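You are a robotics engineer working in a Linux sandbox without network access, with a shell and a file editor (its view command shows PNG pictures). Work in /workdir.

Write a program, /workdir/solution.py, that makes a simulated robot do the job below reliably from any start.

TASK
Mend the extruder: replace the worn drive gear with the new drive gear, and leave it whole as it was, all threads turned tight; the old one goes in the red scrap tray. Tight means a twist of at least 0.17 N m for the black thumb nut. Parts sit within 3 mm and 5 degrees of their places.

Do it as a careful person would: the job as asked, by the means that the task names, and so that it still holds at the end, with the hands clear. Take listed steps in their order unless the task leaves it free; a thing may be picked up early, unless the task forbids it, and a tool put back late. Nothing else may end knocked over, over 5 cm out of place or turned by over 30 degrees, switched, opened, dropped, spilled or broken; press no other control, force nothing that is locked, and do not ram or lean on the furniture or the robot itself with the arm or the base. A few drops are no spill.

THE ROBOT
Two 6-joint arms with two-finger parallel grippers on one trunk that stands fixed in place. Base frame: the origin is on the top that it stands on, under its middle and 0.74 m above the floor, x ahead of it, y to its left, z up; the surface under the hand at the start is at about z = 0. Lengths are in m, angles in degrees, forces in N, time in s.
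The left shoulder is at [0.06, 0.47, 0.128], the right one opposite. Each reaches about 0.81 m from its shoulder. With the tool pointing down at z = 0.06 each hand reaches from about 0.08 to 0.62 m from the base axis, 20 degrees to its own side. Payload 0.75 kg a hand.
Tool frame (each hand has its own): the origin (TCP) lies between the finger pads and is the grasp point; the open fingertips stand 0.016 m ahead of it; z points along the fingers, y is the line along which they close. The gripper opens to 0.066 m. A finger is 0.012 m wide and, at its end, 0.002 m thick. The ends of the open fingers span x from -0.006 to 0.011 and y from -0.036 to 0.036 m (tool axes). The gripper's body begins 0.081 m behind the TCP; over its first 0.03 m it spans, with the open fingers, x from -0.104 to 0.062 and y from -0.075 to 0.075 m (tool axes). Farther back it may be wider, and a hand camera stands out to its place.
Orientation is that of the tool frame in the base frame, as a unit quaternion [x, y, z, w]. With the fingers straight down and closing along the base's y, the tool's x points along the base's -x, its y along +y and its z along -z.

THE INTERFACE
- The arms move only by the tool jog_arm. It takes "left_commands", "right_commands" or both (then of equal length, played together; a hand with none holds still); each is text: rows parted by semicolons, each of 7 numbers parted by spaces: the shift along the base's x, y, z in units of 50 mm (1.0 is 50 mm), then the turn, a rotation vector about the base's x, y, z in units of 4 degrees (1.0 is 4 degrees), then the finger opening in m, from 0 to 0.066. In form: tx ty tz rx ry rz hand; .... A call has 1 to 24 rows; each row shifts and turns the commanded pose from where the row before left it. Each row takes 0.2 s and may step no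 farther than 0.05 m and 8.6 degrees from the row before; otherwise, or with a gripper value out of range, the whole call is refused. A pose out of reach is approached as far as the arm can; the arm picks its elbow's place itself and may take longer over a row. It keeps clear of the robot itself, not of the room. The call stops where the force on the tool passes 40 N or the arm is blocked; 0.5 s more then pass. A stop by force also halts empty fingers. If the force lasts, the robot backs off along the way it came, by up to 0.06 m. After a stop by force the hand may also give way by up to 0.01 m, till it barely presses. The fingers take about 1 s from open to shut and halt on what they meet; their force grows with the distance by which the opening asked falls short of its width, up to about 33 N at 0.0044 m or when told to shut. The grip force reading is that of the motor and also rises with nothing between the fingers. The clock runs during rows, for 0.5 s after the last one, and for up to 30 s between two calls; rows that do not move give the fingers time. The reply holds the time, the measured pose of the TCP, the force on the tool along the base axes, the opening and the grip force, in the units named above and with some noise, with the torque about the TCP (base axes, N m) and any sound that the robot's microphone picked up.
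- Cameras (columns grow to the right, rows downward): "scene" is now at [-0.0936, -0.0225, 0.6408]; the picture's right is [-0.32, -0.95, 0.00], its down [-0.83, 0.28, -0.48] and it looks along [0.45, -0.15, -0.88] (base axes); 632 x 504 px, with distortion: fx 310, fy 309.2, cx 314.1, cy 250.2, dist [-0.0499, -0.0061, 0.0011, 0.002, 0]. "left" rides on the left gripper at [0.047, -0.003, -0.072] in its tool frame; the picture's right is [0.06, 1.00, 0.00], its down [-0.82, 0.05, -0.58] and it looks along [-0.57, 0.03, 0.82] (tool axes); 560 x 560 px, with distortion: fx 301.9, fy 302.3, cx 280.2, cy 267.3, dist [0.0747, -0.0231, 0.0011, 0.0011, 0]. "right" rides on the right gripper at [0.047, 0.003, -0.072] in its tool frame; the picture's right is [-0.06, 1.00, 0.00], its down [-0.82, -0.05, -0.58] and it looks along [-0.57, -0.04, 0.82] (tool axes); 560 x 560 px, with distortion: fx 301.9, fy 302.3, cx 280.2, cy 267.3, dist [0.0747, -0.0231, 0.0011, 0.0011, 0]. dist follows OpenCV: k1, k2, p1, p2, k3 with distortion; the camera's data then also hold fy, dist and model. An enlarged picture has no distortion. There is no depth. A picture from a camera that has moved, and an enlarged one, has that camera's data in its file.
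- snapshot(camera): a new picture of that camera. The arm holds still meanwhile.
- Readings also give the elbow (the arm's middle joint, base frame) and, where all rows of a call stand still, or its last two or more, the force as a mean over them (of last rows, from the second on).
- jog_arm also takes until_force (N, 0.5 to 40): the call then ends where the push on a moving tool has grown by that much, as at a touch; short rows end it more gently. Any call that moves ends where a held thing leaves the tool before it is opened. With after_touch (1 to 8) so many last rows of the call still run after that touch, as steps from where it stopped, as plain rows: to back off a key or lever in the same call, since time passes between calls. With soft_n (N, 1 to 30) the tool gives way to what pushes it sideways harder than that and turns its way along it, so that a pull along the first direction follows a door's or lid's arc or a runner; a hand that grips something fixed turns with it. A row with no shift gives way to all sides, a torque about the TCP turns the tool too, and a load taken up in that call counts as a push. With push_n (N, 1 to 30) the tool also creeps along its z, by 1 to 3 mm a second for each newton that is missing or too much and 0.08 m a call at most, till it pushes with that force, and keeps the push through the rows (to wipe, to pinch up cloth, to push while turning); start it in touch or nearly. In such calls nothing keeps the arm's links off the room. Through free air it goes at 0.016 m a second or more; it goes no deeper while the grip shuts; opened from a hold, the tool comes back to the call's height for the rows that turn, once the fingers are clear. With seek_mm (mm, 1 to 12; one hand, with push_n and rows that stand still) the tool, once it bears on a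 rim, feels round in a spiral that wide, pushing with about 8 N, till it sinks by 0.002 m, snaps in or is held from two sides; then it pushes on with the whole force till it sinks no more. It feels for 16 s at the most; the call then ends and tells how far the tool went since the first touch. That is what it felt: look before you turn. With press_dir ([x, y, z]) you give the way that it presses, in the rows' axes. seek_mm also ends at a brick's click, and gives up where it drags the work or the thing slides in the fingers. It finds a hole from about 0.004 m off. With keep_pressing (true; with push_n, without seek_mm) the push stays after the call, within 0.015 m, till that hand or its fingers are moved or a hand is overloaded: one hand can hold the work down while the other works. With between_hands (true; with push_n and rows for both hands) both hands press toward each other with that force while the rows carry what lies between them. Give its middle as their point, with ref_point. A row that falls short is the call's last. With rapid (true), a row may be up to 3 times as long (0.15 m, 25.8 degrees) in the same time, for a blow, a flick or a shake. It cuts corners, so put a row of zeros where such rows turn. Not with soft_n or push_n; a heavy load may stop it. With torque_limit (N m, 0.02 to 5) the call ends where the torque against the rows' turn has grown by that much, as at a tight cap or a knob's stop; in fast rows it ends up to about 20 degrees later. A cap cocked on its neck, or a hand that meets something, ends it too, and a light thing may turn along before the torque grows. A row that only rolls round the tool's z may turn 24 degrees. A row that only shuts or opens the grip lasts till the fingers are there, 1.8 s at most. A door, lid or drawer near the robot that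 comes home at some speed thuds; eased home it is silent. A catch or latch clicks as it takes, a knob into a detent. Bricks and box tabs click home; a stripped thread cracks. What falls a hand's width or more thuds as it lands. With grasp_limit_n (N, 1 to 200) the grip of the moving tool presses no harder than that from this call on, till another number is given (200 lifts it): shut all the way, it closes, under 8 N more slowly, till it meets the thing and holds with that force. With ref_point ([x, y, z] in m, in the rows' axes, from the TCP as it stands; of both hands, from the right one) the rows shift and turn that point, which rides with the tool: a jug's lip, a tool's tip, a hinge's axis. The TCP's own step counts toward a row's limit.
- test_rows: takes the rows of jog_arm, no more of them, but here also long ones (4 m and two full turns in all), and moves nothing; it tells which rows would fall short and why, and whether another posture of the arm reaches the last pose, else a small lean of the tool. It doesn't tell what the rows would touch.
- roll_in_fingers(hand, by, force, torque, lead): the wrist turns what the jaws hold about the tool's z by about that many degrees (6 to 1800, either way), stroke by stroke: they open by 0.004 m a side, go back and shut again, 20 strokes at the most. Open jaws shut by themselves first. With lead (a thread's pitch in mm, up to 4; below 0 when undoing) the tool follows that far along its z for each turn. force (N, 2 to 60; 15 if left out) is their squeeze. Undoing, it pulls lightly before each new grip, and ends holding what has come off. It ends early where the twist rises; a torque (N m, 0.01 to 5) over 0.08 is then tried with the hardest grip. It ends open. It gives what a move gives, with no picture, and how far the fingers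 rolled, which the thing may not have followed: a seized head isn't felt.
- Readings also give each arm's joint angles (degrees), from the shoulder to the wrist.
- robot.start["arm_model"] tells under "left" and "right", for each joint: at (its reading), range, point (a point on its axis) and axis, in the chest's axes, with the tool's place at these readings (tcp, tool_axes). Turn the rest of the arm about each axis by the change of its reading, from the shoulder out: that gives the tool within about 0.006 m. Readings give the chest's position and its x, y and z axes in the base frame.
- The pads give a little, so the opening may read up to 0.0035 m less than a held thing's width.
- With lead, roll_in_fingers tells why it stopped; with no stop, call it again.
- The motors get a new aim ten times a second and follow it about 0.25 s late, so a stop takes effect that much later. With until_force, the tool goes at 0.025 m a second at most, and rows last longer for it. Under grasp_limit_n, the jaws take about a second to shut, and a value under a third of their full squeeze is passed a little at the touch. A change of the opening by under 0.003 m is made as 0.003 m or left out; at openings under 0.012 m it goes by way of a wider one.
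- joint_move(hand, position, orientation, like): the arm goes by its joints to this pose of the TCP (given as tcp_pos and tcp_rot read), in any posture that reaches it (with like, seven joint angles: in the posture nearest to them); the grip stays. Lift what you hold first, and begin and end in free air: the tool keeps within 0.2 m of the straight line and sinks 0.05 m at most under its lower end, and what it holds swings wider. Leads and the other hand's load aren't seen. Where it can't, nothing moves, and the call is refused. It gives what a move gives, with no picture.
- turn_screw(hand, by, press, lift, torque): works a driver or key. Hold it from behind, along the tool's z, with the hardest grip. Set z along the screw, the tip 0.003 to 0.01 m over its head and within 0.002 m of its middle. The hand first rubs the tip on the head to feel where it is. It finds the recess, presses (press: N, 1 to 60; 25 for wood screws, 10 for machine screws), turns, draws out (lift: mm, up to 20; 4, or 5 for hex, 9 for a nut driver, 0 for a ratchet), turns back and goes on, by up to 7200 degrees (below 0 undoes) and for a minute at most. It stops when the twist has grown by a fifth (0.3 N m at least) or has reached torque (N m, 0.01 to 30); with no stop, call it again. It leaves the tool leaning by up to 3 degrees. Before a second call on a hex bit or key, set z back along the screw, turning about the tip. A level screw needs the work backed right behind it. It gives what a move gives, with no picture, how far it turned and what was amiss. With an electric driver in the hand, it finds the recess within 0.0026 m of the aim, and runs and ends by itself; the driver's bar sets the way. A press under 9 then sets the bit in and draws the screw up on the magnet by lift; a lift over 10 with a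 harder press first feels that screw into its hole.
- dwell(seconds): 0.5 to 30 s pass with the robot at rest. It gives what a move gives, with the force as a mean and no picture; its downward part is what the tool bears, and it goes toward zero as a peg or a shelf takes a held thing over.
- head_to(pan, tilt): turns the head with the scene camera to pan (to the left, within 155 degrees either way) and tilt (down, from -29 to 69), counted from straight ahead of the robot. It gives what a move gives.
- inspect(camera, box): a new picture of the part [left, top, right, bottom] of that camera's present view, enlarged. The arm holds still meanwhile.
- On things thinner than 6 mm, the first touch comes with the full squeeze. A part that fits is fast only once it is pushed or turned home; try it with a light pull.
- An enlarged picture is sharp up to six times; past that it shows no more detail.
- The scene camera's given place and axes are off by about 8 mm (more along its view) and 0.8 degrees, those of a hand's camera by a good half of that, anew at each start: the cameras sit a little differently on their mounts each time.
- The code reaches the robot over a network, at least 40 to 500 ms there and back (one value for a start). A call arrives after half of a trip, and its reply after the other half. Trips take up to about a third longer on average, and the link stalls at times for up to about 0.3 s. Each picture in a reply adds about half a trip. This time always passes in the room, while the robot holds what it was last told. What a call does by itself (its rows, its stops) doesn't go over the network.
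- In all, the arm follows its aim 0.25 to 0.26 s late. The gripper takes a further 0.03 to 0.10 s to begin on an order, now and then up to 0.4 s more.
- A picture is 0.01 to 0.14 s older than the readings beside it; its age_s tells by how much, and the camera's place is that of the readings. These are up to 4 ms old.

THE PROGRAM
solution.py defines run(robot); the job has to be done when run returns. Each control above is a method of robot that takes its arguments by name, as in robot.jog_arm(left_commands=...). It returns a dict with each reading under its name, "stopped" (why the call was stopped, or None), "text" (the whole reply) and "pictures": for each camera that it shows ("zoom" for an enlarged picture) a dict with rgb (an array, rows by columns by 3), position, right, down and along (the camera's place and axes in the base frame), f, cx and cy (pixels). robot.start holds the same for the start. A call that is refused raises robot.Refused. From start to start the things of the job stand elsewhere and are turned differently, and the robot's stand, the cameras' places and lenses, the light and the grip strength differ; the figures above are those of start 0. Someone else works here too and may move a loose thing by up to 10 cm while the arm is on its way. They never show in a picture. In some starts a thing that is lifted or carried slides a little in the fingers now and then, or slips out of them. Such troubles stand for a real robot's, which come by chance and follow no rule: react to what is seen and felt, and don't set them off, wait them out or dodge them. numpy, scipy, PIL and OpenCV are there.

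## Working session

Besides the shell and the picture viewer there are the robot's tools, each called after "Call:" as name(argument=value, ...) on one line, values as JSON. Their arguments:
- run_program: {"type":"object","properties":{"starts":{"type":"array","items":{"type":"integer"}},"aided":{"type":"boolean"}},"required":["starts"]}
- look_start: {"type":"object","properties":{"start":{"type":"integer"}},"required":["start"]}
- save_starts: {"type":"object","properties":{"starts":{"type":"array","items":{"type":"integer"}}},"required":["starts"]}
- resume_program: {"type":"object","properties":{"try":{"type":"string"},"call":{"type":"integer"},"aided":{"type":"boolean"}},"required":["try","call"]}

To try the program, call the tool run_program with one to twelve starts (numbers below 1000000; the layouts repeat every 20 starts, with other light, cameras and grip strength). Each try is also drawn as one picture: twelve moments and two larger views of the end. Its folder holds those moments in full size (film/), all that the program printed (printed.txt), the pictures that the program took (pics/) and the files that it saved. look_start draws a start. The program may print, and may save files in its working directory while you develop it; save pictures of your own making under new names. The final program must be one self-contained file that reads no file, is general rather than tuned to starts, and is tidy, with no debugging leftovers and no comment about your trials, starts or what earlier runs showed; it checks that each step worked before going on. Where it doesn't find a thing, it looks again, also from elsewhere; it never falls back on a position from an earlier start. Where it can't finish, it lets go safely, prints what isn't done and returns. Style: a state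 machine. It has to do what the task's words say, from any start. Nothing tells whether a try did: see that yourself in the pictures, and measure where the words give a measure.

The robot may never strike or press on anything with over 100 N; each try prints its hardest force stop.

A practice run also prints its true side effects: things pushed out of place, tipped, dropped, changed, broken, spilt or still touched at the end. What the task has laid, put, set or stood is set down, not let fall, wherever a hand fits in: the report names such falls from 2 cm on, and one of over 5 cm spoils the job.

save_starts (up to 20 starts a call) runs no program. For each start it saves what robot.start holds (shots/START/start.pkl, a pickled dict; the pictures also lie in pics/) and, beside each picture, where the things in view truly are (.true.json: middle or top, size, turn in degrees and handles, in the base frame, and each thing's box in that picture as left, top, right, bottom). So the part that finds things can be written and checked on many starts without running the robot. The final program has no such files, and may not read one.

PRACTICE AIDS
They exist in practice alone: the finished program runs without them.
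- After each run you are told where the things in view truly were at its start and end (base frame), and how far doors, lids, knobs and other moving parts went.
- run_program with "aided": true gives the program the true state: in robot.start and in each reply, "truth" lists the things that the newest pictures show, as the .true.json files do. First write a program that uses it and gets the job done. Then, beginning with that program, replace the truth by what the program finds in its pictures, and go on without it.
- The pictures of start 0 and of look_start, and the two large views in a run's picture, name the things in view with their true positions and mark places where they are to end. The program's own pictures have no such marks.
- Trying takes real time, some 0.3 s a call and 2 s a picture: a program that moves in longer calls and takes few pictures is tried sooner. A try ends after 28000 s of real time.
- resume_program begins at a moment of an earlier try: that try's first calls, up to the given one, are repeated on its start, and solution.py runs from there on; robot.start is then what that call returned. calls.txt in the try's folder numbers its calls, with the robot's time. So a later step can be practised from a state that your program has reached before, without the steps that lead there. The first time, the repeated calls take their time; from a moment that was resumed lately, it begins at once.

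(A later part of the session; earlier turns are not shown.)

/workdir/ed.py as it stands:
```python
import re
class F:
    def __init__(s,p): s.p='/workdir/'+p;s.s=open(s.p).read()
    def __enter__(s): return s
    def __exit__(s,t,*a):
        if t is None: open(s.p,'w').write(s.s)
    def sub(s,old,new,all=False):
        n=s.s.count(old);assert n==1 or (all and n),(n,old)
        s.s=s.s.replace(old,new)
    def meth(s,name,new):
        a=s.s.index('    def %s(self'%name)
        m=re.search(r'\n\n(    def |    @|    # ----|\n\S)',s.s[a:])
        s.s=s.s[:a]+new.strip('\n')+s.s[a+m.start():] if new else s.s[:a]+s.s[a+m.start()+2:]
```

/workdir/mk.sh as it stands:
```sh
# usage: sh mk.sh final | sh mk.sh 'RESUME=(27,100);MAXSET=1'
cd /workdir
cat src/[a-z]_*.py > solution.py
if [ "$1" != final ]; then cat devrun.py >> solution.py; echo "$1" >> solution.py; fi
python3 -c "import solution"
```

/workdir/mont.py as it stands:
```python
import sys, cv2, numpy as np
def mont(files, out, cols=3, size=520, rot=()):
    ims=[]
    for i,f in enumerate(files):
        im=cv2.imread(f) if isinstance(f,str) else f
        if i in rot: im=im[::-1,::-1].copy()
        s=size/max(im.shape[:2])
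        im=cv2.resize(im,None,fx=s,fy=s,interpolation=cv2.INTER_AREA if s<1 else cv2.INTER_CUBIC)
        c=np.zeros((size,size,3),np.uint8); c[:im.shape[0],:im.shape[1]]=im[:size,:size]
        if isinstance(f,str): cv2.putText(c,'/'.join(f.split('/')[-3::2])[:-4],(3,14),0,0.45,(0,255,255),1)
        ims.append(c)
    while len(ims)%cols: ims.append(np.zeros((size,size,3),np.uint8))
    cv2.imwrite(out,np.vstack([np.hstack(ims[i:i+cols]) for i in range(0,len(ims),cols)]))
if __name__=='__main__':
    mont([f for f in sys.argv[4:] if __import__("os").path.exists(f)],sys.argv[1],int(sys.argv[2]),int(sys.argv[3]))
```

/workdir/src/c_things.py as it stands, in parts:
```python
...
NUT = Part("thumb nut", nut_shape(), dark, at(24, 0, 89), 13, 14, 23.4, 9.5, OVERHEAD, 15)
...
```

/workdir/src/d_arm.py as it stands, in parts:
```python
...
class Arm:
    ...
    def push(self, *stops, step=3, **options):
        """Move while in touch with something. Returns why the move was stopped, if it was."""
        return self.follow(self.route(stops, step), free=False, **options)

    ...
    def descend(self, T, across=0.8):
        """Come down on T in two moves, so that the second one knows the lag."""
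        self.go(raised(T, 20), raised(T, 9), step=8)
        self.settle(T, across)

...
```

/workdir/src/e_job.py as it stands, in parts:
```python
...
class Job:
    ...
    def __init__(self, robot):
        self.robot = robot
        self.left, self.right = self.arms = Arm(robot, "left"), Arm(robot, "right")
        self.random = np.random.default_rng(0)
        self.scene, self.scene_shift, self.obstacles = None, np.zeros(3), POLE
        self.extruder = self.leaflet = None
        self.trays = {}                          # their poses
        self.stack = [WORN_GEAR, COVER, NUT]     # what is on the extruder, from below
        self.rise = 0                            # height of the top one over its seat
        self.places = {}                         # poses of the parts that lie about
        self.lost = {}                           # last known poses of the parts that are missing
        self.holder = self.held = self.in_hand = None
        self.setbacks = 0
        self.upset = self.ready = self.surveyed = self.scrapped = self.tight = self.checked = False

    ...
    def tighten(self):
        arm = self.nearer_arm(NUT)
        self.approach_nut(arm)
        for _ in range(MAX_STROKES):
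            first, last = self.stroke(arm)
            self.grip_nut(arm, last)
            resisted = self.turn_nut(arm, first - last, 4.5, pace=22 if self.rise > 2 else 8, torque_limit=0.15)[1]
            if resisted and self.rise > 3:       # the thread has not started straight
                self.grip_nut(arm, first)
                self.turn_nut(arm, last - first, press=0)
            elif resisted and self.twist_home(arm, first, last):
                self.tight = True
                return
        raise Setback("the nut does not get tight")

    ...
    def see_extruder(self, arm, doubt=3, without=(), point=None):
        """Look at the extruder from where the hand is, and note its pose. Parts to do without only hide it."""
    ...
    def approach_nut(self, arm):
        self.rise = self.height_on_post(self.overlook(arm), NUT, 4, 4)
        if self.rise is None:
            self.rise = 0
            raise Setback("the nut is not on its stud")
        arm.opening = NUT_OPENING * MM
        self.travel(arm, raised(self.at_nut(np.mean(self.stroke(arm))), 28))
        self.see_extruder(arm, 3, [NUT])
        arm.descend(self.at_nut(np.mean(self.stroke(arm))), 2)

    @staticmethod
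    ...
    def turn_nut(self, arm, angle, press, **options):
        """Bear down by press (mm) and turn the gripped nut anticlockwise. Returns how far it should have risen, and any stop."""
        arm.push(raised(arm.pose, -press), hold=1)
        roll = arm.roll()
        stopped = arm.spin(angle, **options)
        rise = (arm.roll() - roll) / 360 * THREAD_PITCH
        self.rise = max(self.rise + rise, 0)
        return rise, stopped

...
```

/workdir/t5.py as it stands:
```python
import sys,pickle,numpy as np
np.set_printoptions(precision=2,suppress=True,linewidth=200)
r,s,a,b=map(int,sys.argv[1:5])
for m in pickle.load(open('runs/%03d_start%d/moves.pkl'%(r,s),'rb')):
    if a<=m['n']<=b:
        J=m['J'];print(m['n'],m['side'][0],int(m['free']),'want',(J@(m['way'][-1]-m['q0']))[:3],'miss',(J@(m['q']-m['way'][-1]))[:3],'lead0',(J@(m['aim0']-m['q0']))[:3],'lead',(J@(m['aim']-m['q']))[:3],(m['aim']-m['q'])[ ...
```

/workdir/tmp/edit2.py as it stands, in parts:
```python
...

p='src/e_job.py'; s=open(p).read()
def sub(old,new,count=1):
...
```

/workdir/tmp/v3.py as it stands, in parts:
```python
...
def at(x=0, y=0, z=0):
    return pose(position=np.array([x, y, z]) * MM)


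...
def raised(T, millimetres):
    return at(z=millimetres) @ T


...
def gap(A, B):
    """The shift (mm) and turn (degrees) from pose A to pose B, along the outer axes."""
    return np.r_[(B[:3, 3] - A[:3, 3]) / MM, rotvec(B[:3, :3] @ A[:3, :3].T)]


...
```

```bash
cd /workdir && cut -c1-190 runs/043_start12/log.txt | grep -v -E '   (push|spin|settle)' | sed -n 1,200p | grep -v ' height\| locate' | awk '!/ part new gear 0.5[0-9]/' | head -90; python3 mont.py tmp/m.png 4 450 $(ls runs/043_start12/v0*.jpg | sed -n 1,12p)
```

```text
 256     0 == park new gear
 256     0  spots [(np.float64(3.5), [40.0, 280.0]), (np.float64(3.7), [220.0, 360.0]), (np.float64(4.0), [120.0, -100.0]), (np.float64(4.2), [40.0, 320.0]), (np.float64(4.5), [40.0, 160.0])
 260   484  held 0.55 [ 3.28 10.1  10.77] [-0.01 -1.    0.01] w 19.80
 270   500  part new gear 0.72 [-1.5  -2.42 -3.6  -6.01  1.38 -0.85] ([0.036, 0.151, 0.011], 90.0, 90)
 270   500 == pick_up 
 270   500  plan left [ 29.67 157.35  24.13] [ 0.69 -0.01 -0.73] [116.2   19.1  119.1  -35.94  72.31 142.96]
 274   513  part new gear 0.72 [ 2.47 -1.74 -1.9  -6.7  -1.77  0.53] ([0.036, 0.151, 0.011], 90.0, 90)
 277   517  part new gear 0.74 [-0.07  0.1   1.68 14.36 -1.45 -0.14] ([0.036, 0.151, 0.011], 90.0, 90)
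 278   519  shut new gear 20.90 [-7.19  0.02 20.58] [116.61  20.75 118.58 -37.6   73.5  144.5 ]
 280   521  part new gear 0.76 [-0.17 -0.03 -0.05 14.48 -0.16  0.15] ([0.036, 0.151, 0.029], 90.0, 90)
 280   521  held 0.76 [-7.04 -0.   20.49] [ 0.71  0.   -0.7 ] w 20.90
 280   521 == fit new gear
 286   536  part new gear 0.89 [-0.15 -0.11 -0.39 -0.08  0.31 -7.38] ([0.165, 0.061, 0.103], 114.0, 1)
 286   536  held 0.89 [-7.21  0.09 20.88] [ 0.71 -0.   -0.7 ] w 20.70
 294   548  part new gear 0.90 [-0.15  0.08 -0.14  0.31  0.33 -0.23] ([0.167, 0.061, 0.091], 115.0, 1)
 294   548  held 0.90 [-7.32  0.26 20.97] [ 0.72 -0.01 -0.7 ] w 20.70
 294   548  ENGAGED new gear [-0.03  0.12 23.    0.23  0.14 -0.  ]
 302   564  part new gear 0.77 [ 0.31  0.46 -0.09  1.64 -1.03 -0.81] ([0.167, 0.061, 0.072], 115.0, 1)
 302   564  held 0.77 [-7.76  0.13 20.64] [ 0.74 -0.   -0.68] w 20.70
 304   569  lowered new gear [ 0.24 -0.87  4.62 -0.68 -0.86  0.01]
 310   582 == pick_up 
 310   582  plan left [113.32 257.22  18.35] [-0.02 -0.08 -1.  ] [ 71.73 -11.3  147.51   7.71  41.59 -32.09]
 312   587  part cover 0.83 [-0.31  0.    0.08  0.26 -0.05  0.06] ([0.116, 0.276, 0.005], -105.0, 0)
 315   592  part cover 0.79 [ 0.31 -0.42  0.38  0.13 -0.16  0.02] ([0.116, 0.276, 0.005], -105.0, 0)
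 316   594  shut cover 29.50 [24.92  0.1  16.53] [ 70.92 -11.06 147.12   8.99  42.39 -34.01]
 318   596  part cover 0.75 [-0.03 -0.14 -0.51 -0.3   0.18 -0.21] ([0.117, 0.276, 0.026], -105.0, 0)
 318   596  held 0.75 [24.83  0.11 17.05] [-0.09 -0.02 -1.  ] w 29.50
 318   596 == fit cover
 324   608  part cover 0.79 [-0.08  0.08 -0.37 -0.58  1.39 -0.1 ] ([0.166, 0.061, 0.107], -131.0, 2)
 324   608  held 0.79 [24.86  0.01 17.42] [-0.06 -0.01 -1.  ] w 29.30
 333   622  part cover 0.80 [-0.03 -0.04 -0.05  0.04  0.05  0.02] ([0.167, 0.062, 0.102], -131.0, 1)
 333   622  held 0.80 [24.81  0.02 17.47] [-0.06 -0.   -1.  ] w 29.30
 333   622  ENGAGED cover [-0.02 -0.33 17.95 -0.06  0.    0.28]
 344   647  lowered cover [-0.15 -0.77  0.4  -0.37 -0.05 -0.14]
 349   655 == pick_up 
 349   655  plan left [ 76.67 192.73  16.77] [ 0.19  0.44 -0.88] [ 91.25  17.52 115.5   -5.7   75.79 -12.8 ]
 352   665  part thumb nut 0.69 [-0.05 -0.81  2.37  0.31 -0.24 -0.15] ([0.076, 0.195, 0.007], 45.0, 0)
 355   670  part thumb nut 0.77 [-0.17 -0.98  1.21 -0.01  0.13 -3.7 ] ([0.076, 0.195, 0.007], 45.0, 0)
 357   674  shut thumb nut 23.80 [-0.85  0.01 19.23] [ 91.29  17.28 115.19  -5.62  76.22 -13.01]
 359   676  part thumb nut 0.82 [ 0.12 -0.11 -0.04 -0.06 -0.42  2.57] ([0.076, 0.195, 0.025], 45.0, 0)
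 359   676  held 0.82 [-0.92  0.16 19.24] [ 0.46 -0.01 -0.89] w 23.80
 359   676 == fit thumb nut
 365   694  part thumb nut 0.77 [-0.02 -0.07  0.7  -0.34 -0.06 -2.09] ([0.151, 0.041, 0.109], -156.0, 3)
 365   694  held 0.77 [-0.56  0.11 18.63] [ 0.46 -0.   -0.89] w 23.80
 373   706  part thumb nut 0.74 [-0.08  0.14  0.47  0.62  0.72 -0.55] ([0.151, 0.043, 0.103], -154.0, 1)
 373   706  held 0.74 [-0.4   0.27 18.19] [ 0.46 -0.02 -0.89] w 23.80
 373   706  ENGAGED thumb nut [-0.13  0.21  9.18  0.73  0.23  0.  ]
 375   711  lowered thumb nut [ 0.03  0.47  7.88 -0.12 -0.24 -0.  ]
 381   725 == tighten 
 395   748  grip 23.50 6.92 [ 0.76  0.   22.83] [ 169.53   65.44    0.02 -131.63    0.89] ([0.167, 0.061, 0.051], -131.0, 0)
 405   765  grip 23.50 6.38 [ 0.14  0.   22.51] [ 169.4    65.66    0.2  -131.46    0.89] ([0.167, 0.061, 0.051], -131.0, 0)
 414   780  grip 23.50 6.03 [ 0.08  0.   22.39] [ 169.07   66.45    0.13 -132.09    0.95] ([0.167, 0.062, 0.051], -132.0, 0)
 422   794  grip 23.50 5.58 [ 0.67  0.   21.69] [ 168.52   67.07    0.03 -132.81    0.9 ] ([0.166, 0.062, 0.051], -133.0, 0)
 430   808  grip 23.50 5.09 [ 0.49  0.   20.99] [ 167.73   67.87    0.3  -134.08    0.94] ([0.166, 0.063, 0.051], -134.0, 0)
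 439   824  grip 23.50 4.70 [ 0.94  0.   21.34] [ 166.66   69.8     0.39 -135.86    1.01] ([0.165, 0.065, 0.051], -136.0, 0)
 447   837  grip 23.50 4.08 [-0.21  0.   20.88] [ 165.78   71.04    0.34 -137.62    0.95] ([0.164, 0.066, 0.051], -137.0, 0)
 455   851  grip 23.50 3.56 [ 0.02  0.   21.77] [ 165.47   72.36    0.24 -138.71    0.96] ([0.163, 0.068, 0.051], -139.0, 0)
 463   865  grip 22.90 3.16 [ 1.04  0.   21.15] [ 164.26   74.55    0.28 -140.67    1.08] ([0.162, 0.07, 0.051], -141.0, 0)
 471   880  grip 22.90 2.89 [ 0.76  0.   23.1 ] [ 161.9    77.17    0.4  -144.24    1.13] ([0.16, 0.073, 0.051], -144.0, 0)
 479   893  grip 22.90 2.24 [ 0.63  0.   21.81] [ 161.32   78.41   -0.07 -145.41    1.07] ([0.159, 0.074, 0.051], -145.0, 0)
 487   908  grip 22.90 1.60 [ 0.1   0.   21.87] [ 160.53   79.93    0.36 -146.96    1.02] ([0.158, 0.075, 0.051], -147.0, 0)
 497   927  grip 22.90 0.05 [ 0.93  0.   21.26] [ 159.57   81.3     0.42 -148.15    0.77] ([0.157, 0.076, 0.051], -148.0, 0)
 499   931 STOP stopped in row 6 (left hand): the torque grew by the amount asked; the commanded pose is now the measured one
 505   939  grip 23.10 0.81 [ 1.77  0.   23.9 ] [ 159.78   81.05    0.09 -148.55    0.94] ([0.157, 0.077, 0.051], -148.0, 0)
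 510   945 == check 
```

```bash
cd /workdir && cut -c1-190 runs/043_start12/log.txt | awk '$1>=381' | grep -v ' height' | head -70; for d in runs/039_start* runs/040_start*; do echo $d $(grep ' grip ' $d/log.txt | sed -E 's/.*\(\[([^]]*)\], ([-0-9.]+),.*/\2/' | tr '\n' ' '); done
```

```text
 381   725  locate 0.79 [ 0.69 -0.37  0.57  0.31 -0.06  0.03]
 381   725 == tighten 
 383   728  locate 0.80 [-0.01  0.12 -0.08  0.04  0.07  0.02]
 385   732  locate 0.81 [ 0.17 -0.02  0.07 -0.04 -0.35  0.06]
 387   736    settle [ 0.08 -0.    0.49]
 389   738  locate 0.72 [ 0.21  0.42 -0.49  0.06 -0.18 -0.23]
 394   746    settle [ 0.49 -0.15 -1.22]
 395   748  grip 23.50 6.92 [ 0.76  0.   22.83] [ 169.53   65.44    0.02 -131.63    0.89] ([0.167, 0.061, 0.051], -131.0, 0)
 396   749    push [ 0.12  0.03 -4.44] F [ 3.3 -9.6 10.6] tw -0.03 w 23.50
 397   753    spin -187.50 roll -37.40 F [-1.2  4.4 -0.2] tw 0.09 w 22.90
 398   754    push [-0.43 -0.08 -0.48] F [-4.5 14.8 -9.8] tw 0.05 w 23.10
 401   759  locate 0.73 [0.02 0.13 0.18 0.06 0.11 0.17]
 404   764    settle [ 0.74  0.22 -1.38]
 405   765  grip 23.50 6.38 [ 0.14  0.   22.51] [ 169.4    65.66    0.2  -131.46    0.89] ([0.167, 0.061, 0.051], -131.0, 0)
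 406   766    push [ 0.01 -0.01 -4.25] F [ 2.7 -4.9  6.5] tw -0.08 w 23.50
 407   770    spin -187.50 roll -38.19 F [-2.1 11.1  0.9] tw 0.13 w 22.90
 408   771    push [ 0.39 -1.01 -0.3 ] F [-5.5 15.  -5.8] tw 0.04 w 23.10
 411   775  locate 0.73 [-0.32  0.71 -0.07  0.06  0.02 -0.63]
 413   779    settle [ 0.15  0.51 -0.87]
 414   780  grip 23.50 6.03 [ 0.08  0.   22.39] [ 169.07   66.45    0.13 -132.09    0.95] ([0.167, 0.062, 0.051], -132.0, 0)
 415   782    push [-0.01  0.06 -4.48] F [ 1.6 -8.1  9.8] tw -0.05 w 23.50
 416   785    spin -187.50 roll -38.20 F [-3.3 10.6  0.4] tw 0.06 w 22.90
 417   786    push [-0.28 -1.   -0.65] F [-5.5 14.2 -5. ] tw 0.07 w 23.10
 420   791  locate 0.73 [-0.52  0.68 -0.1  -0.04  0.03 -0.72]
 421   793    settle [ 0.22 -0.02 -0.14]
 422   794  grip 23.50 5.58 [ 0.67  0.   21.69] [ 168.52   67.07    0.03 -132.81    0.9 ] ([0.166, 0.062, 0.051], -133.0, 0)
 423   796    push [ 0.02 -0.09 -4.42] F [  2.9 -10.8   8.6] tw -0.03 w 23.50
 424   799    spin -187.50 roll -39.01 F [-3.1  8.9  0.4] tw 0.08 w 22.90
 425   800    push [-0.23 -1.02 -0.5 ] F [-5.5 13.1 -2.5] tw 0.02 w 23.10
 428   805  locate 0.74 [-0.84  0.77  0.27  0.03 -0.01 -1.27]
 429   807    settle [-0.67  0.26  1.24]
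 430   808  grip 23.50 5.09 [ 0.49  0.   20.99] [ 167.73   67.87    0.3  -134.08    0.94] ([0.166, 0.063, 0.051], -134.0, 0)
 431   810    push [-0.01 -0.08 -4.45] F [  3.  -10.4   9.6] tw -0.02 w 23.50
 432   813    spin -187.50 roll -39.08 F [-3.6  9.5  0. ] tw 0.08 w 23.10
 433   814    push [ 0.35 -2.16 -0.38] F [-4.5 15.  -3.6] tw 0.02 w 23.10
 436   819  locate 0.75 [-1.08  1.84  0.09  0.08  0.02 -1.78]
 438   822    settle [-0.21 -0.52  0.02]
 439   824  grip 23.50 4.70 [ 0.94  0.   21.34] [ 166.66   69.8     0.39 -135.86    1.01] ([0.165, 0.065, 0.051], -136.0, 0)
 440   825    push [ 0.04 -0.14 -4.45] F [ 1.8 -9.6 11.5] tw -0.04 w 23.50
 441   828    spin -187.50 roll -39.10 F [-3.6  9.   0.6] tw 0.13 w 23.10
 442   829    push [-0.18 -1.43 -0.33] F [-5.9 13.3 -3.4] tw 0.07 w 23.10
 445   834  locate 0.76 [-1.01  1.39 -0.05 -0.1  -0.07 -1.75]
 446   836    settle [-0.29  0.31  0.59]
 447   837  grip 23.50 4.08 [-0.21  0.   20.88] [ 165.78   71.04    0.34 -137.62    0.95] ([0.164, 0.066, 0.051], -137.0, 0)
 448   839    push [ 0.05 -0.04 -4.47] F [ 2.1 -9.5 10.4] tw -0.07 w 23.30
 449   842    spin -187.50 roll -39.30 F [-3.4 11.6 -0.3] tw 0.11 w 22.90
 450   843    push [ 0.22 -1.75 -0.25] F [-5.1 16.3 -3.7] tw 0.05 w 23.10
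 453   848  locate 0.76 [-0.3   1.29 -0.1   0.03  0.02 -1.09]
 454   850    settle [-0.01  0.71  0.32]
 455   851  grip 23.50 3.56 [ 0.02  0.   21.77] [ 165.47   72.36    0.24 -138.71    0.96] ([0.163, 0.068, 0.051], -139.0, 0)
 456   853    push [ 0.01 -0.07 -4.3 ] F [  3.7 -10.5   9.2] tw -0.06 w 23.50
 457   856    spin -180.00 roll -31.51 F [-2.5  9.3 -0.3] tw 0.10 w 23.10
 458   857    push [ 0.41 -2.66 -0.49] F [-5.5 15.  -4.2] tw 0.01 w 23.10
 461   862  locate 0.75 [-1.22  2.02  0.03  0.14  0.03 -1.97]
 462   864    settle [0.04 0.14 0.96]
 463   865  grip 22.90 3.16 [ 1.04  0.   21.15] [ 164.26   74.55    0.28 -140.67    1.08] ([0.162, 0.07, 0.051], -141.0, 0)
 464   867    push [-0.05 -0.13 -4.46] F [  1.7 -10.4   9.4] tw -0.04 w 22.90
 465   870    spin -180.00 roll -31.59 F [-5.9 11.3  0.4] tw 0.10 w 22.90
 466   871    push [ 0.17 -2.15 -0.89] F [-5.2 14.2 -1.7] tw 0.08 w 23.10
 469   876  locate 0.70 [-2.43  2.56  0.12  0.07  0.02 -3.56]
 470   878    settle [-0.36 -0.05 -1.99]
 471   880  grip 22.90 2.89 [ 0.76  0.   23.1 ] [ 161.9    77.17    0.4  -144.24    1.13] ([0.16, 0.073, 0.051], -144.0, 0)
 472   881    push [-0.12 -0.04 -4.49] F [ 3.1 -9.4 11.6] tw -0.03 w 22.90
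 473   884    spin -180.00 roll -31.50 F [-2.5  7.9  0.5] tw 0.08 w 22.90
 474   886    push [ 0.05 -1.2  -0.3 ] F [-4.  11.6 -3.9] tw 0.00 w 23.10
 477   890  locate 0.76 [-0.58  1.34 -0.46 -0.06  0.02 -1.18]
 478   892    settle [ 0.57 -0.34 -0.08]
 479   893  grip 22.90 2.24 [ 0.63  0.   21.81] [ 161.32   78.41   -0.07 -145.41    1.07] ([0.159, 0.074, 0.051], -145.0, 0)
 480   895    push [-0.03 -0.13 -4.31] F [ 1.6 -9.2 11.2] tw -0.03 w 22.90
 481   898    spin -180.00 roll -31.90 F [-1.8  6.3 -0.6] tw 0.03 w 22.90
runs/039_start1 -96.0 -96.0 -96.0 -96.0 -96.0 -96.0 -96.0 -96.0 -96.0 -96.0 -96.0 -96.0 -96.0 -96.0 -96.0 -96.0 -96.0 -96.0
runs/039_start2 -63.0 -64.0 -66.0 -66.0 -68.0 -69.0 -69.0 -70.0 -70.0 -70.0 -70.0 -70.0 -70.0 -71.0 -71.0 -71.0 -71.0 -71.0
runs/039_start3 -148.0 -148.0 -148.0 -148.0 -148.0 -148.0 -149.0 -149.0 -149.0 -149.0 -149.0 -149.0 -149.0 -150.0 -152.0 -154.0 -155.0 -156.0
runs/039_start5 -47.0 -48.0 -48.0 -49.0 -49.0 -49.0 -49.0 -50.0 -50.0 -50.0 -50.0 -50.0 -50.0 -50.0 -50.0 -50.0 -50.0 -50.0
runs/040_start10 -138.0 -138.0 -138.0 -137.0 -137.0 -137.0 -136.0 -136.0 -136.0 -136.0 -136.0 -136.0 -136.0 -136.0 -136.0 -136.0 -136.0 -136.0
runs/040_start11 -81.0 -81.0 -81.0 -81.0 -81.0 -81.0 -81.0 -81.0 -81.0 -81.0 -81.0 -81.0 -81.0 -81.0 -81.0 -81.0 -81.0 -81.0
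runs/040_start12 -131.0 -131.0 -131.0 -131.0 -131.0 -131.0 -131.0 -131.0 -131.0 -131.0 -131.0 -131.0
runs/040_start4 -96.0 -97.0 -97.0 -97.0 -97.0 -97.0 -97.0 -97.0 -97.0 -98.0 -98.0 -98.0 -98.0 -99.0 -99.0 -100.0 -102.0 -102.0
runs/040_start6 -62.0 -62.0 -62.0 -62.0 -62.0 -62.0 -62.0 -62.0 -62.0 -62.0 -62.0 -62.0 -62.0 -62.0 -62.0 -61.0 -61.0 -61.0
runs/040_start7 -124.0 -124.0 -124.0 -124.0 -123.0 -122.0 -122.0 -122.0 -122.0 -122.0 -122.0 -122.0 -122.0 -122.0 -122.0 -122.0 -122.0 -122.0
runs/040_start8 -118.0 -118.0 -118.0 -118.0 -118.0 -118.0 -118.0 -118.0 -118.0 -118.0 -121.0 -121.0 -121.0 -120.0 -120.0 -120.0 -120.0 -120.0
runs/040_start9 -136.0 -136.0 -136.0 -136.0 -136.0 -136.0 -136.0 -136.0 -136.0 -136.0 -136.0 -136.0 -136.0 -136.0 -136.0 -135.0 -135.0 -135.0 -135.0 -135.0 -135.0 -135.0 -135.0 -135.0 -135.0 -135.0 -135.0 -135.0 -135.0 -135.0 -135.0 -135.0 -134.0 -134.0 -133.0 -133.0 -133.0 -133.0 -133.0 -133.0 -133.0 -133.0 -133.0 -133.0 -133.0 -133.0 -133.0 -133.0 -133.0 -133.0 -133.0 -133.0 -133.0 -133.0 -133.0 -133.0 -133.0 -133.0 -133.0 -133.0 -133.0 -133.0 -133.0 -133.0 -133.0 -133.0 -133.0
```

```bash
cd /workdir && python3 - <<'EOF'
from ed import F
with F('src/e_job.py') as f:
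    f.sub('''        self.extruder = self.leaflet = None
''','''        self.extruder = self.leaflet = None
        self.anchor = None                       # the extruder's pose before the nut is turned
''')
    f.sub('''        self.see_extruder(arm, 3, [NUT])
        arm.descend(self.at_nut''','''        self.see_extruder(arm, 3, [NUT])
        self.anchor = self.extruder
        arm.descend(self.at_nut''')
    f.sub('''        """Bear down by press (mm) and turn the gripped nut anticlockwise. Returns how far it should have risen, and any stop."""
        arm.push(raised(arm.pose, -press), hold=1)
''','''        """Bear down by press (mm) and turn the gripped nut anticlockwise, steering against any creep of the extruder.

        Returns how far the nut should have risen, and any stop.
        """
        creep = gap(self.anchor @ NUT.seat, self.extruder @ NUT.seat)[:2]
        back = -creep * np.clip(0.6 * (norm(creep) - 1.5), 0, 4) / (norm(creep) + 1e-6)
        arm.push(at(*back, -press) @ arm.pose, hold=1)
''')
    f.sub('''            resisted = self.turn_nut(arm, first - last, 4.5, pace=22 if self.rise > 2 else 8, torque_limit=0.15)[1]
''','''            press, pace = 4.5 if self.rise > 4 else 0, 22 if self.rise > 2 else 8
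            resisted = self.turn_nut(arm, first - last, press, pace=pace, torque_limit=0.15)[1]
''')
EOF
sh mk.sh 'MAXSET=5;RESUME=(43,12,381)'
```

```text
(no output)
```

Call:
resume_program(try="043_start12", call=381, aided=true)

```text
start 12: the program ran to its end; ended at 951 s after 130 calls; force stops 0; side effects: none; picture: runs/044_start12/film.png
truly, at the start (base frame, m): extruder middle [0.168, 0.061, 0.051], turned -131.0 degrees; new drive gear middle [0.229, 0.224, 0.016], turned -88.0 degrees; extruder cover middle [0.168, 0.061, 0.084], turned -131.0 degrees; black thumb nut middle [0.152, 0.043, 0.096], turned -131.0 degrees; scrap top [0.222, -0.182, 0.004], turned -126.0 degrees; extruder leaflet middle [0.457, 0.062, 0.133], turned -77.0 degrees; blue parts tray middle [0.229, 0.224, 0.006], turned -88.0 degrees; red scrap tray middle [0.222, -0.182, 0.013], turned -126.0 degrees; teal refill coil middle [0.45, 0.42, 0.018], turned -172.0 degrees
truly, at the end (base frame, m): extruder middle [0.163, 0.066, 0.051], turned -138.0 degrees; new drive gear middle [0.163, 0.066, 0.068], turned 102.0 degrees; extruder cover middle [0.162, 0.066, 0.084], turned -138.0 degrees; black thumb nut middle [0.145, 0.05, 0.096], turned -176.0 degrees; worn drive gear middle [0.222, -0.182, 0.014], turned -120.0 degrees; scrap top [0.222, -0.181, 0.004], turned -126.0 degrees; blue parts tray middle [0.229, 0.223, 0.006], turned -88.0 degrees; red scrap tray middle [0.222, -0.181, 0.013], turned -126.0 degrees; teal refill coil middle [0.45, 0.42, 0.018], turned -172.0 degrees; extruder leaflet middle [0.457, 0.062, 0.133], turned -77.0 degrees
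381 tighten
  twist on the nut: 0.40 N m
507 check
the extruder is mended
calls 511 pics 16 cpu 3
```

```bash
cd /workdir && cut -c1-170 runs/044_start12/log.txt | grep -v ' height\|settle' | tail -62 | head -50;  python3 t5.py 44 12 438 455 | cut -c1-220
```

```text
 405   763  grip 23.50 6.00 [-0.02  0.   22.01] [ 169.28   65.47    0.28 -131.58    0.84] ([0.167, 0.061, 0.051], -131.0, 0)
 406   764    push [ 0.07 -0.08 -4.36] F [  3.5 -10.7  10.1] tw -0.07 w 23.50
 407   767    spin -187.50 roll -38.21 F [-2.5 10.3  0.9] tw 0.13 w 23.50
 408   769    push [-0.32 -0.78 -0.3 ] F [-2.7  8.4 -2.8] tw 0.03 w 23.30
 411   773  locate 0.76 [-1.29  0.46  0.07  0.09  0.18 -0.96]
 414   778  grip 23.80 5.45 [ 0.37  0.   21.83] [ 167.76   66.04    0.35 -132.54    0.85] ([0.166, 0.061, 0.051], -132.0, 0)
 415   779    push [ 0.43 -0.36 -4.41] F [  1.8 -11.2   9.8] tw -0.13 w 23.80
 416   782    spin -187.50 roll -38.59 F [-5.2  9.2 -2. ] tw 0.07 w 23.80
 417   783    push [ 0.33 -1.56 -0.4 ] F [-4.6 15.2 -3.5] tw 0.02 w 24.00
 420   788  locate 0.75 [-1.25  1.78  0.17  0.01 -0.04 -1.95]
 424   794  grip 23.80 5.08 [ 0.28  0.   21.53] [ 166.6    67.81    0.52 -134.5     0.88] ([0.164, 0.063, 0.051], -134.0, 0)
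 425   796    push [ 1.49 -1.43 -4.47] F [-3.9  9.3  5.8] tw 0.05 w 23.80
 426   799    spin -187.50 roll -39.19 F [-5.5 11.   2. ] tw 0.09 w 24.00
 427   801    push [ 0.55 -2.23 -0.36] F [-3.3 10.  -7.1] tw 0.09 w 24.20
 430   805  locate 0.77 [-0.58  1.85 -0.15  0.06 -0.03 -1.47]
 433   810  grip 23.80 4.66 [-0.29  0.   21.3 ] [ 166.1    69.73    0.37 -135.96    0.94] ([0.164, 0.065, 0.051], -136.0, 0)
 434   812    push [ 2.29 -2.77 -4.41] F [-5.8 22.   7.2] tw 0.06 w 23.80
 435   815    spin -187.50 roll -39.42 F [-8.  21.5  3.8] tw 0.06 w 23.80
 436   816    push [-0.05 -0.87 -0.28] F [-3.2  9.9 -8.9] tw 0.09 w 24.00
 439   821  locate 0.77 [-0.33  0.53 -0.03 -0.06 -0.01 -0.59]
 441   825  grip 22.90 4.02 [-0.43  0.   21.85] [ 165.8    70.17    0.34 -136.56    0.89] ([0.164, 0.066, 0.051], -136.0, 0)
 442   826    push [ 2.45 -2.95 -4.42] F [-6.2 22.   6.2] tw 0.05 w 22.90
 443   829    spin -187.50 roll -39.71 F [-6.6 23.   5.1] tw 0.06 w 23.10
 444   831    push [-0.1  -0.57  0.1 ] F [-4.2 13.7 -4.9] tw 0.05 w 23.10
 447   835  locate 0.76 [ 0.03  0.06  0.05  0.   -0.05 -0.2 ]
 450   840  grip 23.30 3.50 [ 0.35  0.   21.87] [ 165.9    70.23    0.39 -136.76    0.92] ([0.164, 0.066, 0.051], -137.0, 0)
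 451   842    push [ 2.5  -2.92 -0.01] F [-7.3 20.9  0.5] tw 0.04 w 23.30
 452   845    spin -187.50 roll -39.70 F [-6.8 18.1 -0.3] tw 0.06 w 23.10
 453   846    push [-0.04 -0.58 -0.27] F [-5.1 13.6 -8.3] tw 0.10 w 23.10
 456   851  locate 0.77 [-0.1  -0.67  0.14 -0.18 -0.04  0.53]
 458   854  grip 23.50 2.69 [ 0.77  0.   21.23] [ 165.85   69.31    0.53 -136.24    0.79] ([0.164, 0.065, 0.051], -136.0, 0)
 459   856    push [ 2.55 -2.76 -0.01] F [-7.8 20.1 -0.5] tw 0.04 w 23.50
 460   859    spin -187.50 roll -39.50 F [-6.5 18.6 -0.2] tw 0.14 w 23.10
 461   860    push [-0.04 -1.13 -0.46] F [-6.2 14.8 -4.1] tw 0.06 w 23.10
 464   865  locate 0.76 [-0.2   0.75 -0.14  0.13 -0.07 -0.35]
 467   870  grip 23.30 2.40 [ 0.3   0.   21.74] [ 165.75   70.24    0.4  -136.58    0.94] ([0.164, 0.065, 0.051], -137.0, 0)
 468   871    push [ 2.57 -3.01  0.01] F [-6.8 20.6 -0.6] tw 0.03 w 23.30
 469   874    spin -187.50 roll -39.70 F [-7.3 18.3 -0.4] tw 0.09 w 22.90
 470   876    push [-0.26 -1.12 -0.56] F [-4.2 10.6 -9.2] tw 0.05 w 23.10
 473   880  locate 0.76 [-0.23 -0.08  0.23  0.02 -0.11  0.04]
 475   883  grip 23.50 2.03 [ 0.79  0.   21.07] [ 165.68   70.2     0.62 -136.54    1.02] ([0.164, 0.066, 0.051], -137.0, 0)
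 476   885    push [ 2.56 -2.81  0.03] F [-7.3 20.9  0. ] tw 0.02 w 23.50
 477   888    spin -180.00 roll -31.39 F [-6.3 15.2  0.6] tw 0.12 w 22.90
 478   890    push [-0.22 -0.87 -0.43] F [-5.3 14.3 -3.5] tw 0.06 w 23.10
 481   894  locate 0.78 [-0.25 -0.08  0.01 -0.52 -0.13 -0.03]
 483   898  grip 22.90 0.79 [ 0.39  0.   21.77] [ 165.61   69.39    0.63 -136.57    0.84] ([0.163, 0.065, 0.051], -136.0, 0)
 484   899    push [ 2.72 -2.91 -0.05] F [-7.3 21.1  0.3] tw 0.07 w 22.90
 486   906    spin -180.00 roll -31.70 F [-7.5 15.9 -0.1] tw 0.10 w 22.90
 487   908    push [-0.14 -1.45 -0.3 ] F [-5.  10.6 -2.5] tw 0.03 w 23.10
 490   912  locate 0.79 [-0.2   1.26  0.12  0.03  0.   -0.98]
440 l 1 want [-0.9   1.    3.52] miss [ 0.17 -0.57  0.01] lead0 [ 0.97 -3.15 13.26] lead [-0.56 -1.44 16.2 ] [-0.56 -1.94 -0.31] lag [-0.72 -0.73 -0.79  1.04  0.24] None
442 l 0 want [ 2.65 -3.08 -4.5 ] miss [-2.57  2.93  4.42] lead0 [-0.21 -1.12 15.89] lead [ 4.15 -6.01 -1.28] [-1.05  1.11 -1.36] lag [-0.69 -0.8  -0.69  1.04  0.24] None
444 l 0 want [ 0. -0.  0.] miss [ 0.12 -0.01  0.75] lead0 [ 3.07 -5.66 -1.86] lead [ 0.56 -2.6   9.38] [ 0.44 -1.26 -0.15] lag [-0.69 -0.8  -0.69  1.04  0.24] None
448 l 1 want [-1.16  0.33  4.16] miss [-0.87  0.02  0.5 ] lead0 [ 0.68 -3.14 14.41] lead [ 0.34 -1.66 15.7 ] [-0.68 -1.71 -0.56] lag [-0.69 -0.8  -0.69  1.04  0.24] None
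449 l 1 want [ 0.88  0.04 -0.5 ] miss [ 0.1  -0.28  0.45] lead0 [ 0.35 -1.66 15.72] lead [ 1.72 -0.7   7.59] [-0.88 -0.66 -0.48] lag [-0.78 -0.72 -0.73  1.04  0.24] None
451 l 0 want [ 2.58 -3.1  -0.01] miss [-2.58  2.9   0.03] lead0 [ 1.8  -0.86  7.69] lead [ 4.87 -5.91  2.64] [-1.14  0.86 -1.76] lag [-0.78 -0.71 -0.73  1.04  0.24] None
453 l 0 want [ 0. -0.  0.] miss [ 0.05 -0.03  1.17] lead0 [ 3.68 -3.51  2.21] lead [ 1.35 -2.48  8.5 ] [ 0.4  -1.17 -0.11] lag [-0.78 -0.71 -0.73  1.04  0.24] None
```

```bash
cd /workdir && sh mk.sh 'MAXSET=6'
```

```text
(no output)
```

Call:
run_program(starts=[0,13,14,15,16,17,18,19], aided=true)

```text
start 0: the program ran to its end; ended at 770 s after 377 calls; force stops 0; side effects: none; picture: runs/045_start0/film.png
truly, at the start (base frame, m): extruder middle [0.32, 0.005, 0.051], turned -112.0 degrees; new drive gear middle [0.305, 0.196, 0.016], turned -65.0 degrees; extruder cover middle [0.32, 0.005, 0.084], turned -112.0 degrees; black thumb nut middle [0.311, -0.017, 0.096], turned -112.0 degrees; scrap top [0.274, -0.19, 0.004], turned -75.0 degrees; red scrap tray middle [0.274, -0.19, 0.013], turned -75.0 degrees; blue parts tray middle [0.305, 0.196, 0.006], turned -65.0 degrees; extruder leaflet middle [0.529, 0.02, 0.133], turned -91.0 degrees; teal refill coil middle [0.5, 0.42, 0.018], turned -172.0 degrees
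truly, at the end (base frame, m): extruder middle [0.318, 0.003, 0.051], turned -110.0 degrees; new drive gear middle [0.318, 0.003, 0.068], turned -66.0 degrees; extruder cover middle [0.318, 0.004, 0.084], turned -110.0 degrees; black thumb nut middle [0.31, -0.02, 0.096], turned -13.0 degrees; worn drive gear middle [0.272, -0.19, 0.014], turned -119.0 degrees; scrap top [0.274, -0.19, 0.004], turned -75.0 degrees; red scrap tray middle [0.274, -0.19, 0.013], turned -75.0 degrees; blue parts tray middle [0.305, 0.196, 0.006], turned -65.0 degrees; teal refill coil middle [0.5, 0.42, 0.018], turned -172.0 degrees; extruder leaflet middle [0.529, 0.02, 0.133], turned -91.0 degrees
0 survey
6 unscrew
103 park
113 take_off
139 park
149 take_off
169 scrap
184 pick_up
196 fit
225 pick_up
233 fit
255 pick_up
265 fit
280 tighten
  twist on the nut: 0.42 N m
372 check
the extruder is mended
calls 377 pics 78 cpu 33

start 13: the program ran to its end; ended at 738 s after 420 calls; force stops 0; side effects: none; picture: runs/045_start13/film.png
truly, at the start (base frame, m): extruder middle [0.332, -0.001, 0.051], turned -99.0 degrees; new drive gear middle [0.29, 0.155, 0.016], turned -87.0 degrees; extruder cover middle [0.332, -0.001, 0.084], turned -99.0 degrees; black thumb nut middle [0.329, -0.024, 0.096], turned -99.0 degrees; scrap top [0.284, -0.205, 0.004], turned -69.0 degrees; blue parts tray middle [0.29, 0.155, 0.006], turned -87.0 degrees; red scrap tray middle [0.284, -0.205, 0.013], turned -69.0 degrees; extruder leaflet middle [0.536, 0.04, 0.133], turned -85.0 degrees; teal refill coil middle [0.5, 0.42, 0.018], turned -172.0 degrees
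truly, at the end (base frame, m): extruder middle [0.333, -0.004, 0.051], turned -101.0 degrees; new drive gear middle [0.333, -0.004, 0.068], turned -88.0 degrees; extruder cover middle [0.333, -0.004, 0.084], turned -101.0 degrees; black thumb nut middle [0.328, -0.027, 0.096], turned -94.0 degrees; worn drive gear middle [0.288, -0.203, 0.014], turned -119.0 degrees; scrap top [0.284, -0.205, 0.004], turned -69.0 degrees; red scrap tray middle [0.284, -0.205, 0.013], turned -69.0 degrees; blue parts tray middle [0.29, 0.155, 0.006], turned -87.0 degrees; teal refill coil middle [0.5, 0.42, 0.018], turned -172.0 degrees; extruder leaflet middle [0.536, 0.04, 0.133], turned -85.0 degrees
0 survey
6 unscrew
110 park
125 take_off
145 park
155 take_off
175 scrap
190 pick_up
215 fit
243 pick_up
251 fit
279 pick_up
  the thumb nut is missing
281 search
292 pick_up
302 fit
326 tighten
  twist on the nut: 0.39 N m
416 check
the extruder is mended
calls 420 pics 85 cpu 55

start 14: the program ran to its end; ended at 697 s after 413 calls; force stops 0; side effects: none; picture: runs/045_start14/film.png
truly, at the start (base frame, m): extruder middle [0.18, 0.017, 0.051], turned -74.0 degrees; new drive gear middle [0.219, 0.234, 0.016], turned -80.0 degrees; extruder cover middle [0.18, 0.017, 0.084], turned -74.0 degrees; black thumb nut middle [0.187, -0.006, 0.096], turned -74.0 degrees; scrap top [0.229, -0.194, 0.004], turned -85.0 degrees; extruder leaflet middle [0.454, 0.067, 0.133], turned -77.0 degrees; blue parts tray middle [0.219, 0.234, 0.006], turned -80.0 degrees; red scrap tray middle [0.229, -0.194, 0.013], turned -85.0 degrees; teal refill coil middle [0.45, 0.42, 0.018], turned -172.0 degrees
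truly, at the end (base frame, m): extruder middle [0.18, 0.011, 0.051], turned -76.0 degrees; new drive gear middle [0.18, 0.011, 0.068], turned 108.0 degrees; extruder cover middle [0.181, 0.011, 0.084], turned -76.0 degrees; black thumb nut middle [0.186, -0.012, 0.096], turned 19.0 degrees; worn drive gear middle [0.23, -0.193, 0.014], turned -87.0 degrees; scrap top [0.229, -0.194, 0.004], turned -85.0 degrees; blue parts tray middle [0.22, 0.234, 0.006], turned -80.0 degrees; red scrap tray middle [0.229, -0.194, 0.013], turned -85.0 degrees; teal refill coil middle [0.45, 0.42, 0.018], turned -172.0 degrees; extruder leaflet middle [0.454, 0.067, 0.133], turned -77.0 degrees
0 survey
7 unscrew
109 park
120 take_off
150 park
160 take_off
178 scrap
192 pick_up
202 fit
250 pick_up
258 fit
285 pick_up
294 fit
318 tighten
  twist on the nut: 0.41 N m
409 check
the extruder is mended
calls 413 pics 82 cpu 36

start 15: the program ran to its end; ended at 755 s after 433 calls; force stops 0; side effects: none; picture: runs/045_start15/film.png
truly, at the start (base frame, m): extruder middle [0.241, -0.02, 0.051], turned -138.0 degrees; new drive gear middle [0.28, 0.188, 0.016], turned -86.0 degrees; extruder cover middle [0.241, -0.02, 0.084], turned -138.0 degrees; black thumb nut middle [0.224, -0.036, 0.096], turned -138.0 degrees; scrap top [0.291, -0.236, 0.004], turned -80.0 degrees; red scrap tray middle [0.291, -0.236, 0.013], turned -80.0 degrees; blue parts tray middle [0.28, 0.188, 0.006], turned -86.0 degrees; extruder leaflet middle [0.52, 0.007, 0.133], turned -85.0 degrees; teal refill coil middle [0.5, 0.37, 0.018], turned -172.0 degrees
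truly, at the end (base frame, m): extruder middle [0.24, -0.021, 0.051], turned -136.0 degrees; new drive gear middle [0.24, -0.021, 0.068], turned -119.0 degrees; extruder cover middle [0.24, -0.021, 0.084], turned -136.0 degrees; black thumb nut middle [0.223, -0.038, 0.096], turned 175.0 degrees; worn drive gear middle [0.291, -0.235, 0.014], turned -167.0 degrees; scrap top [0.291, -0.236, 0.004], turned -80.0 degrees; red scrap tray middle [0.291, -0.236, 0.013], turned -80.0 degrees; blue parts tray middle [0.281, 0.188, 0.006], turned -86.0 degrees; teal refill coil middle [0.5, 0.37, 0.018], turned -172.0 degrees; extruder leaflet middle [0.52, 0.007, 0.133], turned -85.0 degrees
0 survey
7 unscrew
112 park
122 take_off
144 park
155 take_off
177 scrap
193 pick_up
212 fit
251 pick_up
259 fit
285 pick_up
294 fit
331 tighten
  twist on the nut: 0.40 N m
429 check
the extruder is mended
calls 433 pics 81 cpu 31

start 16: the program ran to its end; ended at 816 s after 416 calls; force stops 0; side effects: none; picture: runs/045_start16/film.png
truly, at the start (base frame, m): extruder middle [0.358, -0.068, 0.051], turned -103.0 degrees; new drive gear middle [0.355, 0.182, 0.016], turned -95.0 degrees; extruder cover middle [0.358, -0.067, 0.084], turned -103.0 degrees; black thumb nut middle [0.353, -0.091, 0.096], turned -103.0 degrees; scrap top [0.353, -0.242, 0.004], turned -79.0 degrees; red scrap tray middle [0.353, -0.242, 0.013], turned -79.0 degrees; extruder leaflet middle [0.561, 0.005, 0.133], turned -88.0 degrees; blue parts tray middle [0.355, 0.182, 0.006], turned -95.0 degrees; teal refill coil middle [0.55, 0.37, 0.018], turned -172.0 degrees
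truly, at the end (base frame, m): extruder middle [0.357, -0.07, 0.051], turned -104.0 degrees; new drive gear middle [0.358, -0.07, 0.068], turned -75.0 degrees; extruder cover middle [0.358, -0.07, 0.084], turned -103.0 degrees; black thumb nut middle [0.352, -0.093, 0.096], turned -167.0 degrees; worn drive gear middle [0.353, -0.243, 0.014], turned -121.0 degrees; scrap top [0.354, -0.241, 0.004], turned -79.0 degrees; red scrap tray middle [0.354, -0.241, 0.013], turned -79.0 degrees; blue parts tray middle [0.357, 0.181, 0.006], turned -95.0 degrees; teal refill coil middle [0.55, 0.37, 0.018], turned -172.0 degrees
0 survey
7 unscrew
98 park
108 take_off
126 park
136 take_off
152 scrap
168 pick_up
190 fit
222 pick_up
230 fit
255 pick_up
  the thumb nut is missing
257 search
275 pick_up
285 fit
307 tighten
  twist on the nut: 0.41 N m
412 check
the extruder is mended
calls 416 pics 92 cpu 61

start 17: the program ran to its end; ended at 710 s after 394 calls; force stops 0; side effects: none; picture: runs/045_start17/film.png
truly, at the start (base frame, m): extruder middle [0.241, 0.015, 0.051], turned -57.0 degrees; new drive gear middle [0.224, 0.215, 0.016], turned -66.0 degrees; extruder cover middle [0.241, 0.015, 0.084], turned -57.0 degrees; black thumb nut middle [0.254, -0.006, 0.096], turned -57.0 degrees; scrap top [0.225, -0.201, 0.004], turned -91.0 degrees; extruder leaflet middle [0.48, 0.096, 0.133], turned -86.0 degrees; blue parts tray middle [0.224, 0.215, 0.006], turned -66.0 degrees; red scrap tray middle [0.225, -0.201, 0.013], turned -91.0 degrees; teal refill coil middle [0.45, 0.42, 0.018], turned -172.0 degrees
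truly, at the end (base frame, m): extruder middle [0.241, 0.014, 0.051], turned -57.0 degrees; extruder cover middle [0.241, 0.014, 0.084], turned -57.0 degrees; black thumb nut middle [0.254, -0.006, 0.096], turned 114.0 degrees; worn drive gear middle [0.225, -0.202, 0.014], turned -89.0 degrees; scrap top [0.225, -0.201, 0.004], turned -91.0 degrees; red scrap tray middle [0.225, -0.201, 0.013], turned -91.0 degrees; blue parts tray middle [0.225, 0.215, 0.006], turned -66.0 degrees; teal refill coil middle [0.45, 0.42, 0.018], turned -172.0 degrees; extruder leaflet middle [0.48, 0.096, 0.133], turned -86.0 degrees
0 survey
5 unscrew
113 park
123 take_off
139 park
149 take_off
179 scrap
195 pick_up
207 fit
234 pick_up
242 fit
267 pick_up
276 fit
295 tighten
  twist on the nut: 0.41 N m
390 check
the extruder is mended
calls 394 pics 78 cpu 78

start 18: the program ran to its end; ended at 940 s after 478 calls; force stops 0; side effects: none; picture: runs/045_start18/film.png
truly, at the start (base frame, m): extruder middle [0.24, -0.01, 0.051], turned -131.0 degrees; new drive gear middle [0.238, 0.181, 0.016], turned -93.0 degrees; extruder cover middle [0.24, -0.01, 0.084], turned -131.0 degrees; black thumb nut middle [0.224, -0.028, 0.096], turned -131.0 degrees; worn drive gear middle [0.24, -0.01, 0.068], turned -131.0 degrees; scrap top [0.251, -0.181, 0.004], turned -90.0 degrees; extruder leaflet middle [0.473, -0.096, 0.133], turned -78.0 degrees; red scrap tray middle [0.251, -0.181, 0.013], turned -90.0 degrees; blue parts tray middle [0.238, 0.181, 0.006], turned -93.0 degrees; teal refill coil middle [0.45, 0.42, 0.018], turned -172.0 degrees
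truly, at the end (base frame, m): extruder middle [0.236, -0.012, 0.051], turned -128.0 degrees; new drive gear middle [0.236, -0.011, 0.068], turned 63.0 degrees; extruder cover middle [0.236, -0.011, 0.084], turned -128.0 degrees; black thumb nut middle [0.221, -0.03, 0.096], turned -166.0 degrees; worn drive gear middle [0.252, -0.181, 0.014], turned -135.0 degrees; scrap top [0.251, -0.181, 0.004], turned -90.0 degrees; red scrap tray middle [0.251, -0.181, 0.013], turned -90.0 degrees; blue parts tray middle [0.238, 0.181, 0.006], turned -93.0 degrees; teal refill coil middle [0.45, 0.42, 0.018], turned -172.0 degrees; extruder leaflet middle [0.473, -0.096, 0.133], turned -78.0 degrees
0 survey
7 unscrew
102 park
112 take_off
130 park
140 take_off
157 scrap
173 pick_up
186 pick_up
196 fit
  the new gear slipped out of the fingers
235 regroup
  the new gear is missing
236 survey
241 search
246 pick_up
250 pick_up
261 fit
309 pick_up
319 fit
351 pick_up
360 fit
390 tighten
  twist on the nut: 0.47 N m
474 check
the extruder is mended
calls 478 pics 97 cpu 46

start 19: the program ran to its end; ended at 748 s after 441 calls; force stops 0; side effects: none; picture: runs/045_start19/film.png
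truly, at the start (base frame, m): extruder middle [0.172, 0.021, 0.051], turned -98.0 degrees; new drive gear middle [0.254, 0.217, 0.016], turned -126.0 degrees; extruder cover middle [0.172, 0.021, 0.084], turned -98.0 degrees; black thumb nut middle [0.168, -0.003, 0.096], turned -98.0 degrees; scrap top [0.227, -0.196, 0.004], turned -74.0 degrees; extruder leaflet middle [0.487, -0.056, 0.133], turned -87.0 degrees; blue parts tray middle [0.254, 0.217, 0.006], turned -126.0 degrees; red scrap tray middle [0.227, -0.196, 0.013], turned -74.0 degrees; teal refill coil middle [0.45, 0.42, 0.018], turned -172.0 degrees
truly, at the end (base frame, m): extruder middle [0.168, 0.024, 0.051], turned -103.0 degrees; extruder cover middle [0.168, 0.024, 0.084], turned -102.0 degrees; black thumb nut middle [0.163, 0.001, 0.096], turned 64.0 degrees; worn drive gear middle [0.227, -0.194, 0.014], turned -119.0 degrees; scrap top [0.227, -0.195, 0.004], turned -74.0 degrees; blue parts tray middle [0.254, 0.217, 0.006], turned -126.0 degrees; teal refill coil middle [0.45, 0.42, 0.018], turned -172.0 degrees; red scrap tray middle [0.227, -0.195, 0.013], turned -74.0 degrees; extruder leaflet middle [0.487, -0.056, 0.133], turned -87.0 degrees
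0 survey
7 unscrew
115 park
123 take_off
140 park
149 take_off
184 scrap
199 pick_up
214 fit
264 pick_up
275 fit
305 pick_up
316 fit
340 tighten
  twist on the nut: 0.42 N m
437 check
the extruder is mended
calls 441 pics 81 cpu 47
```

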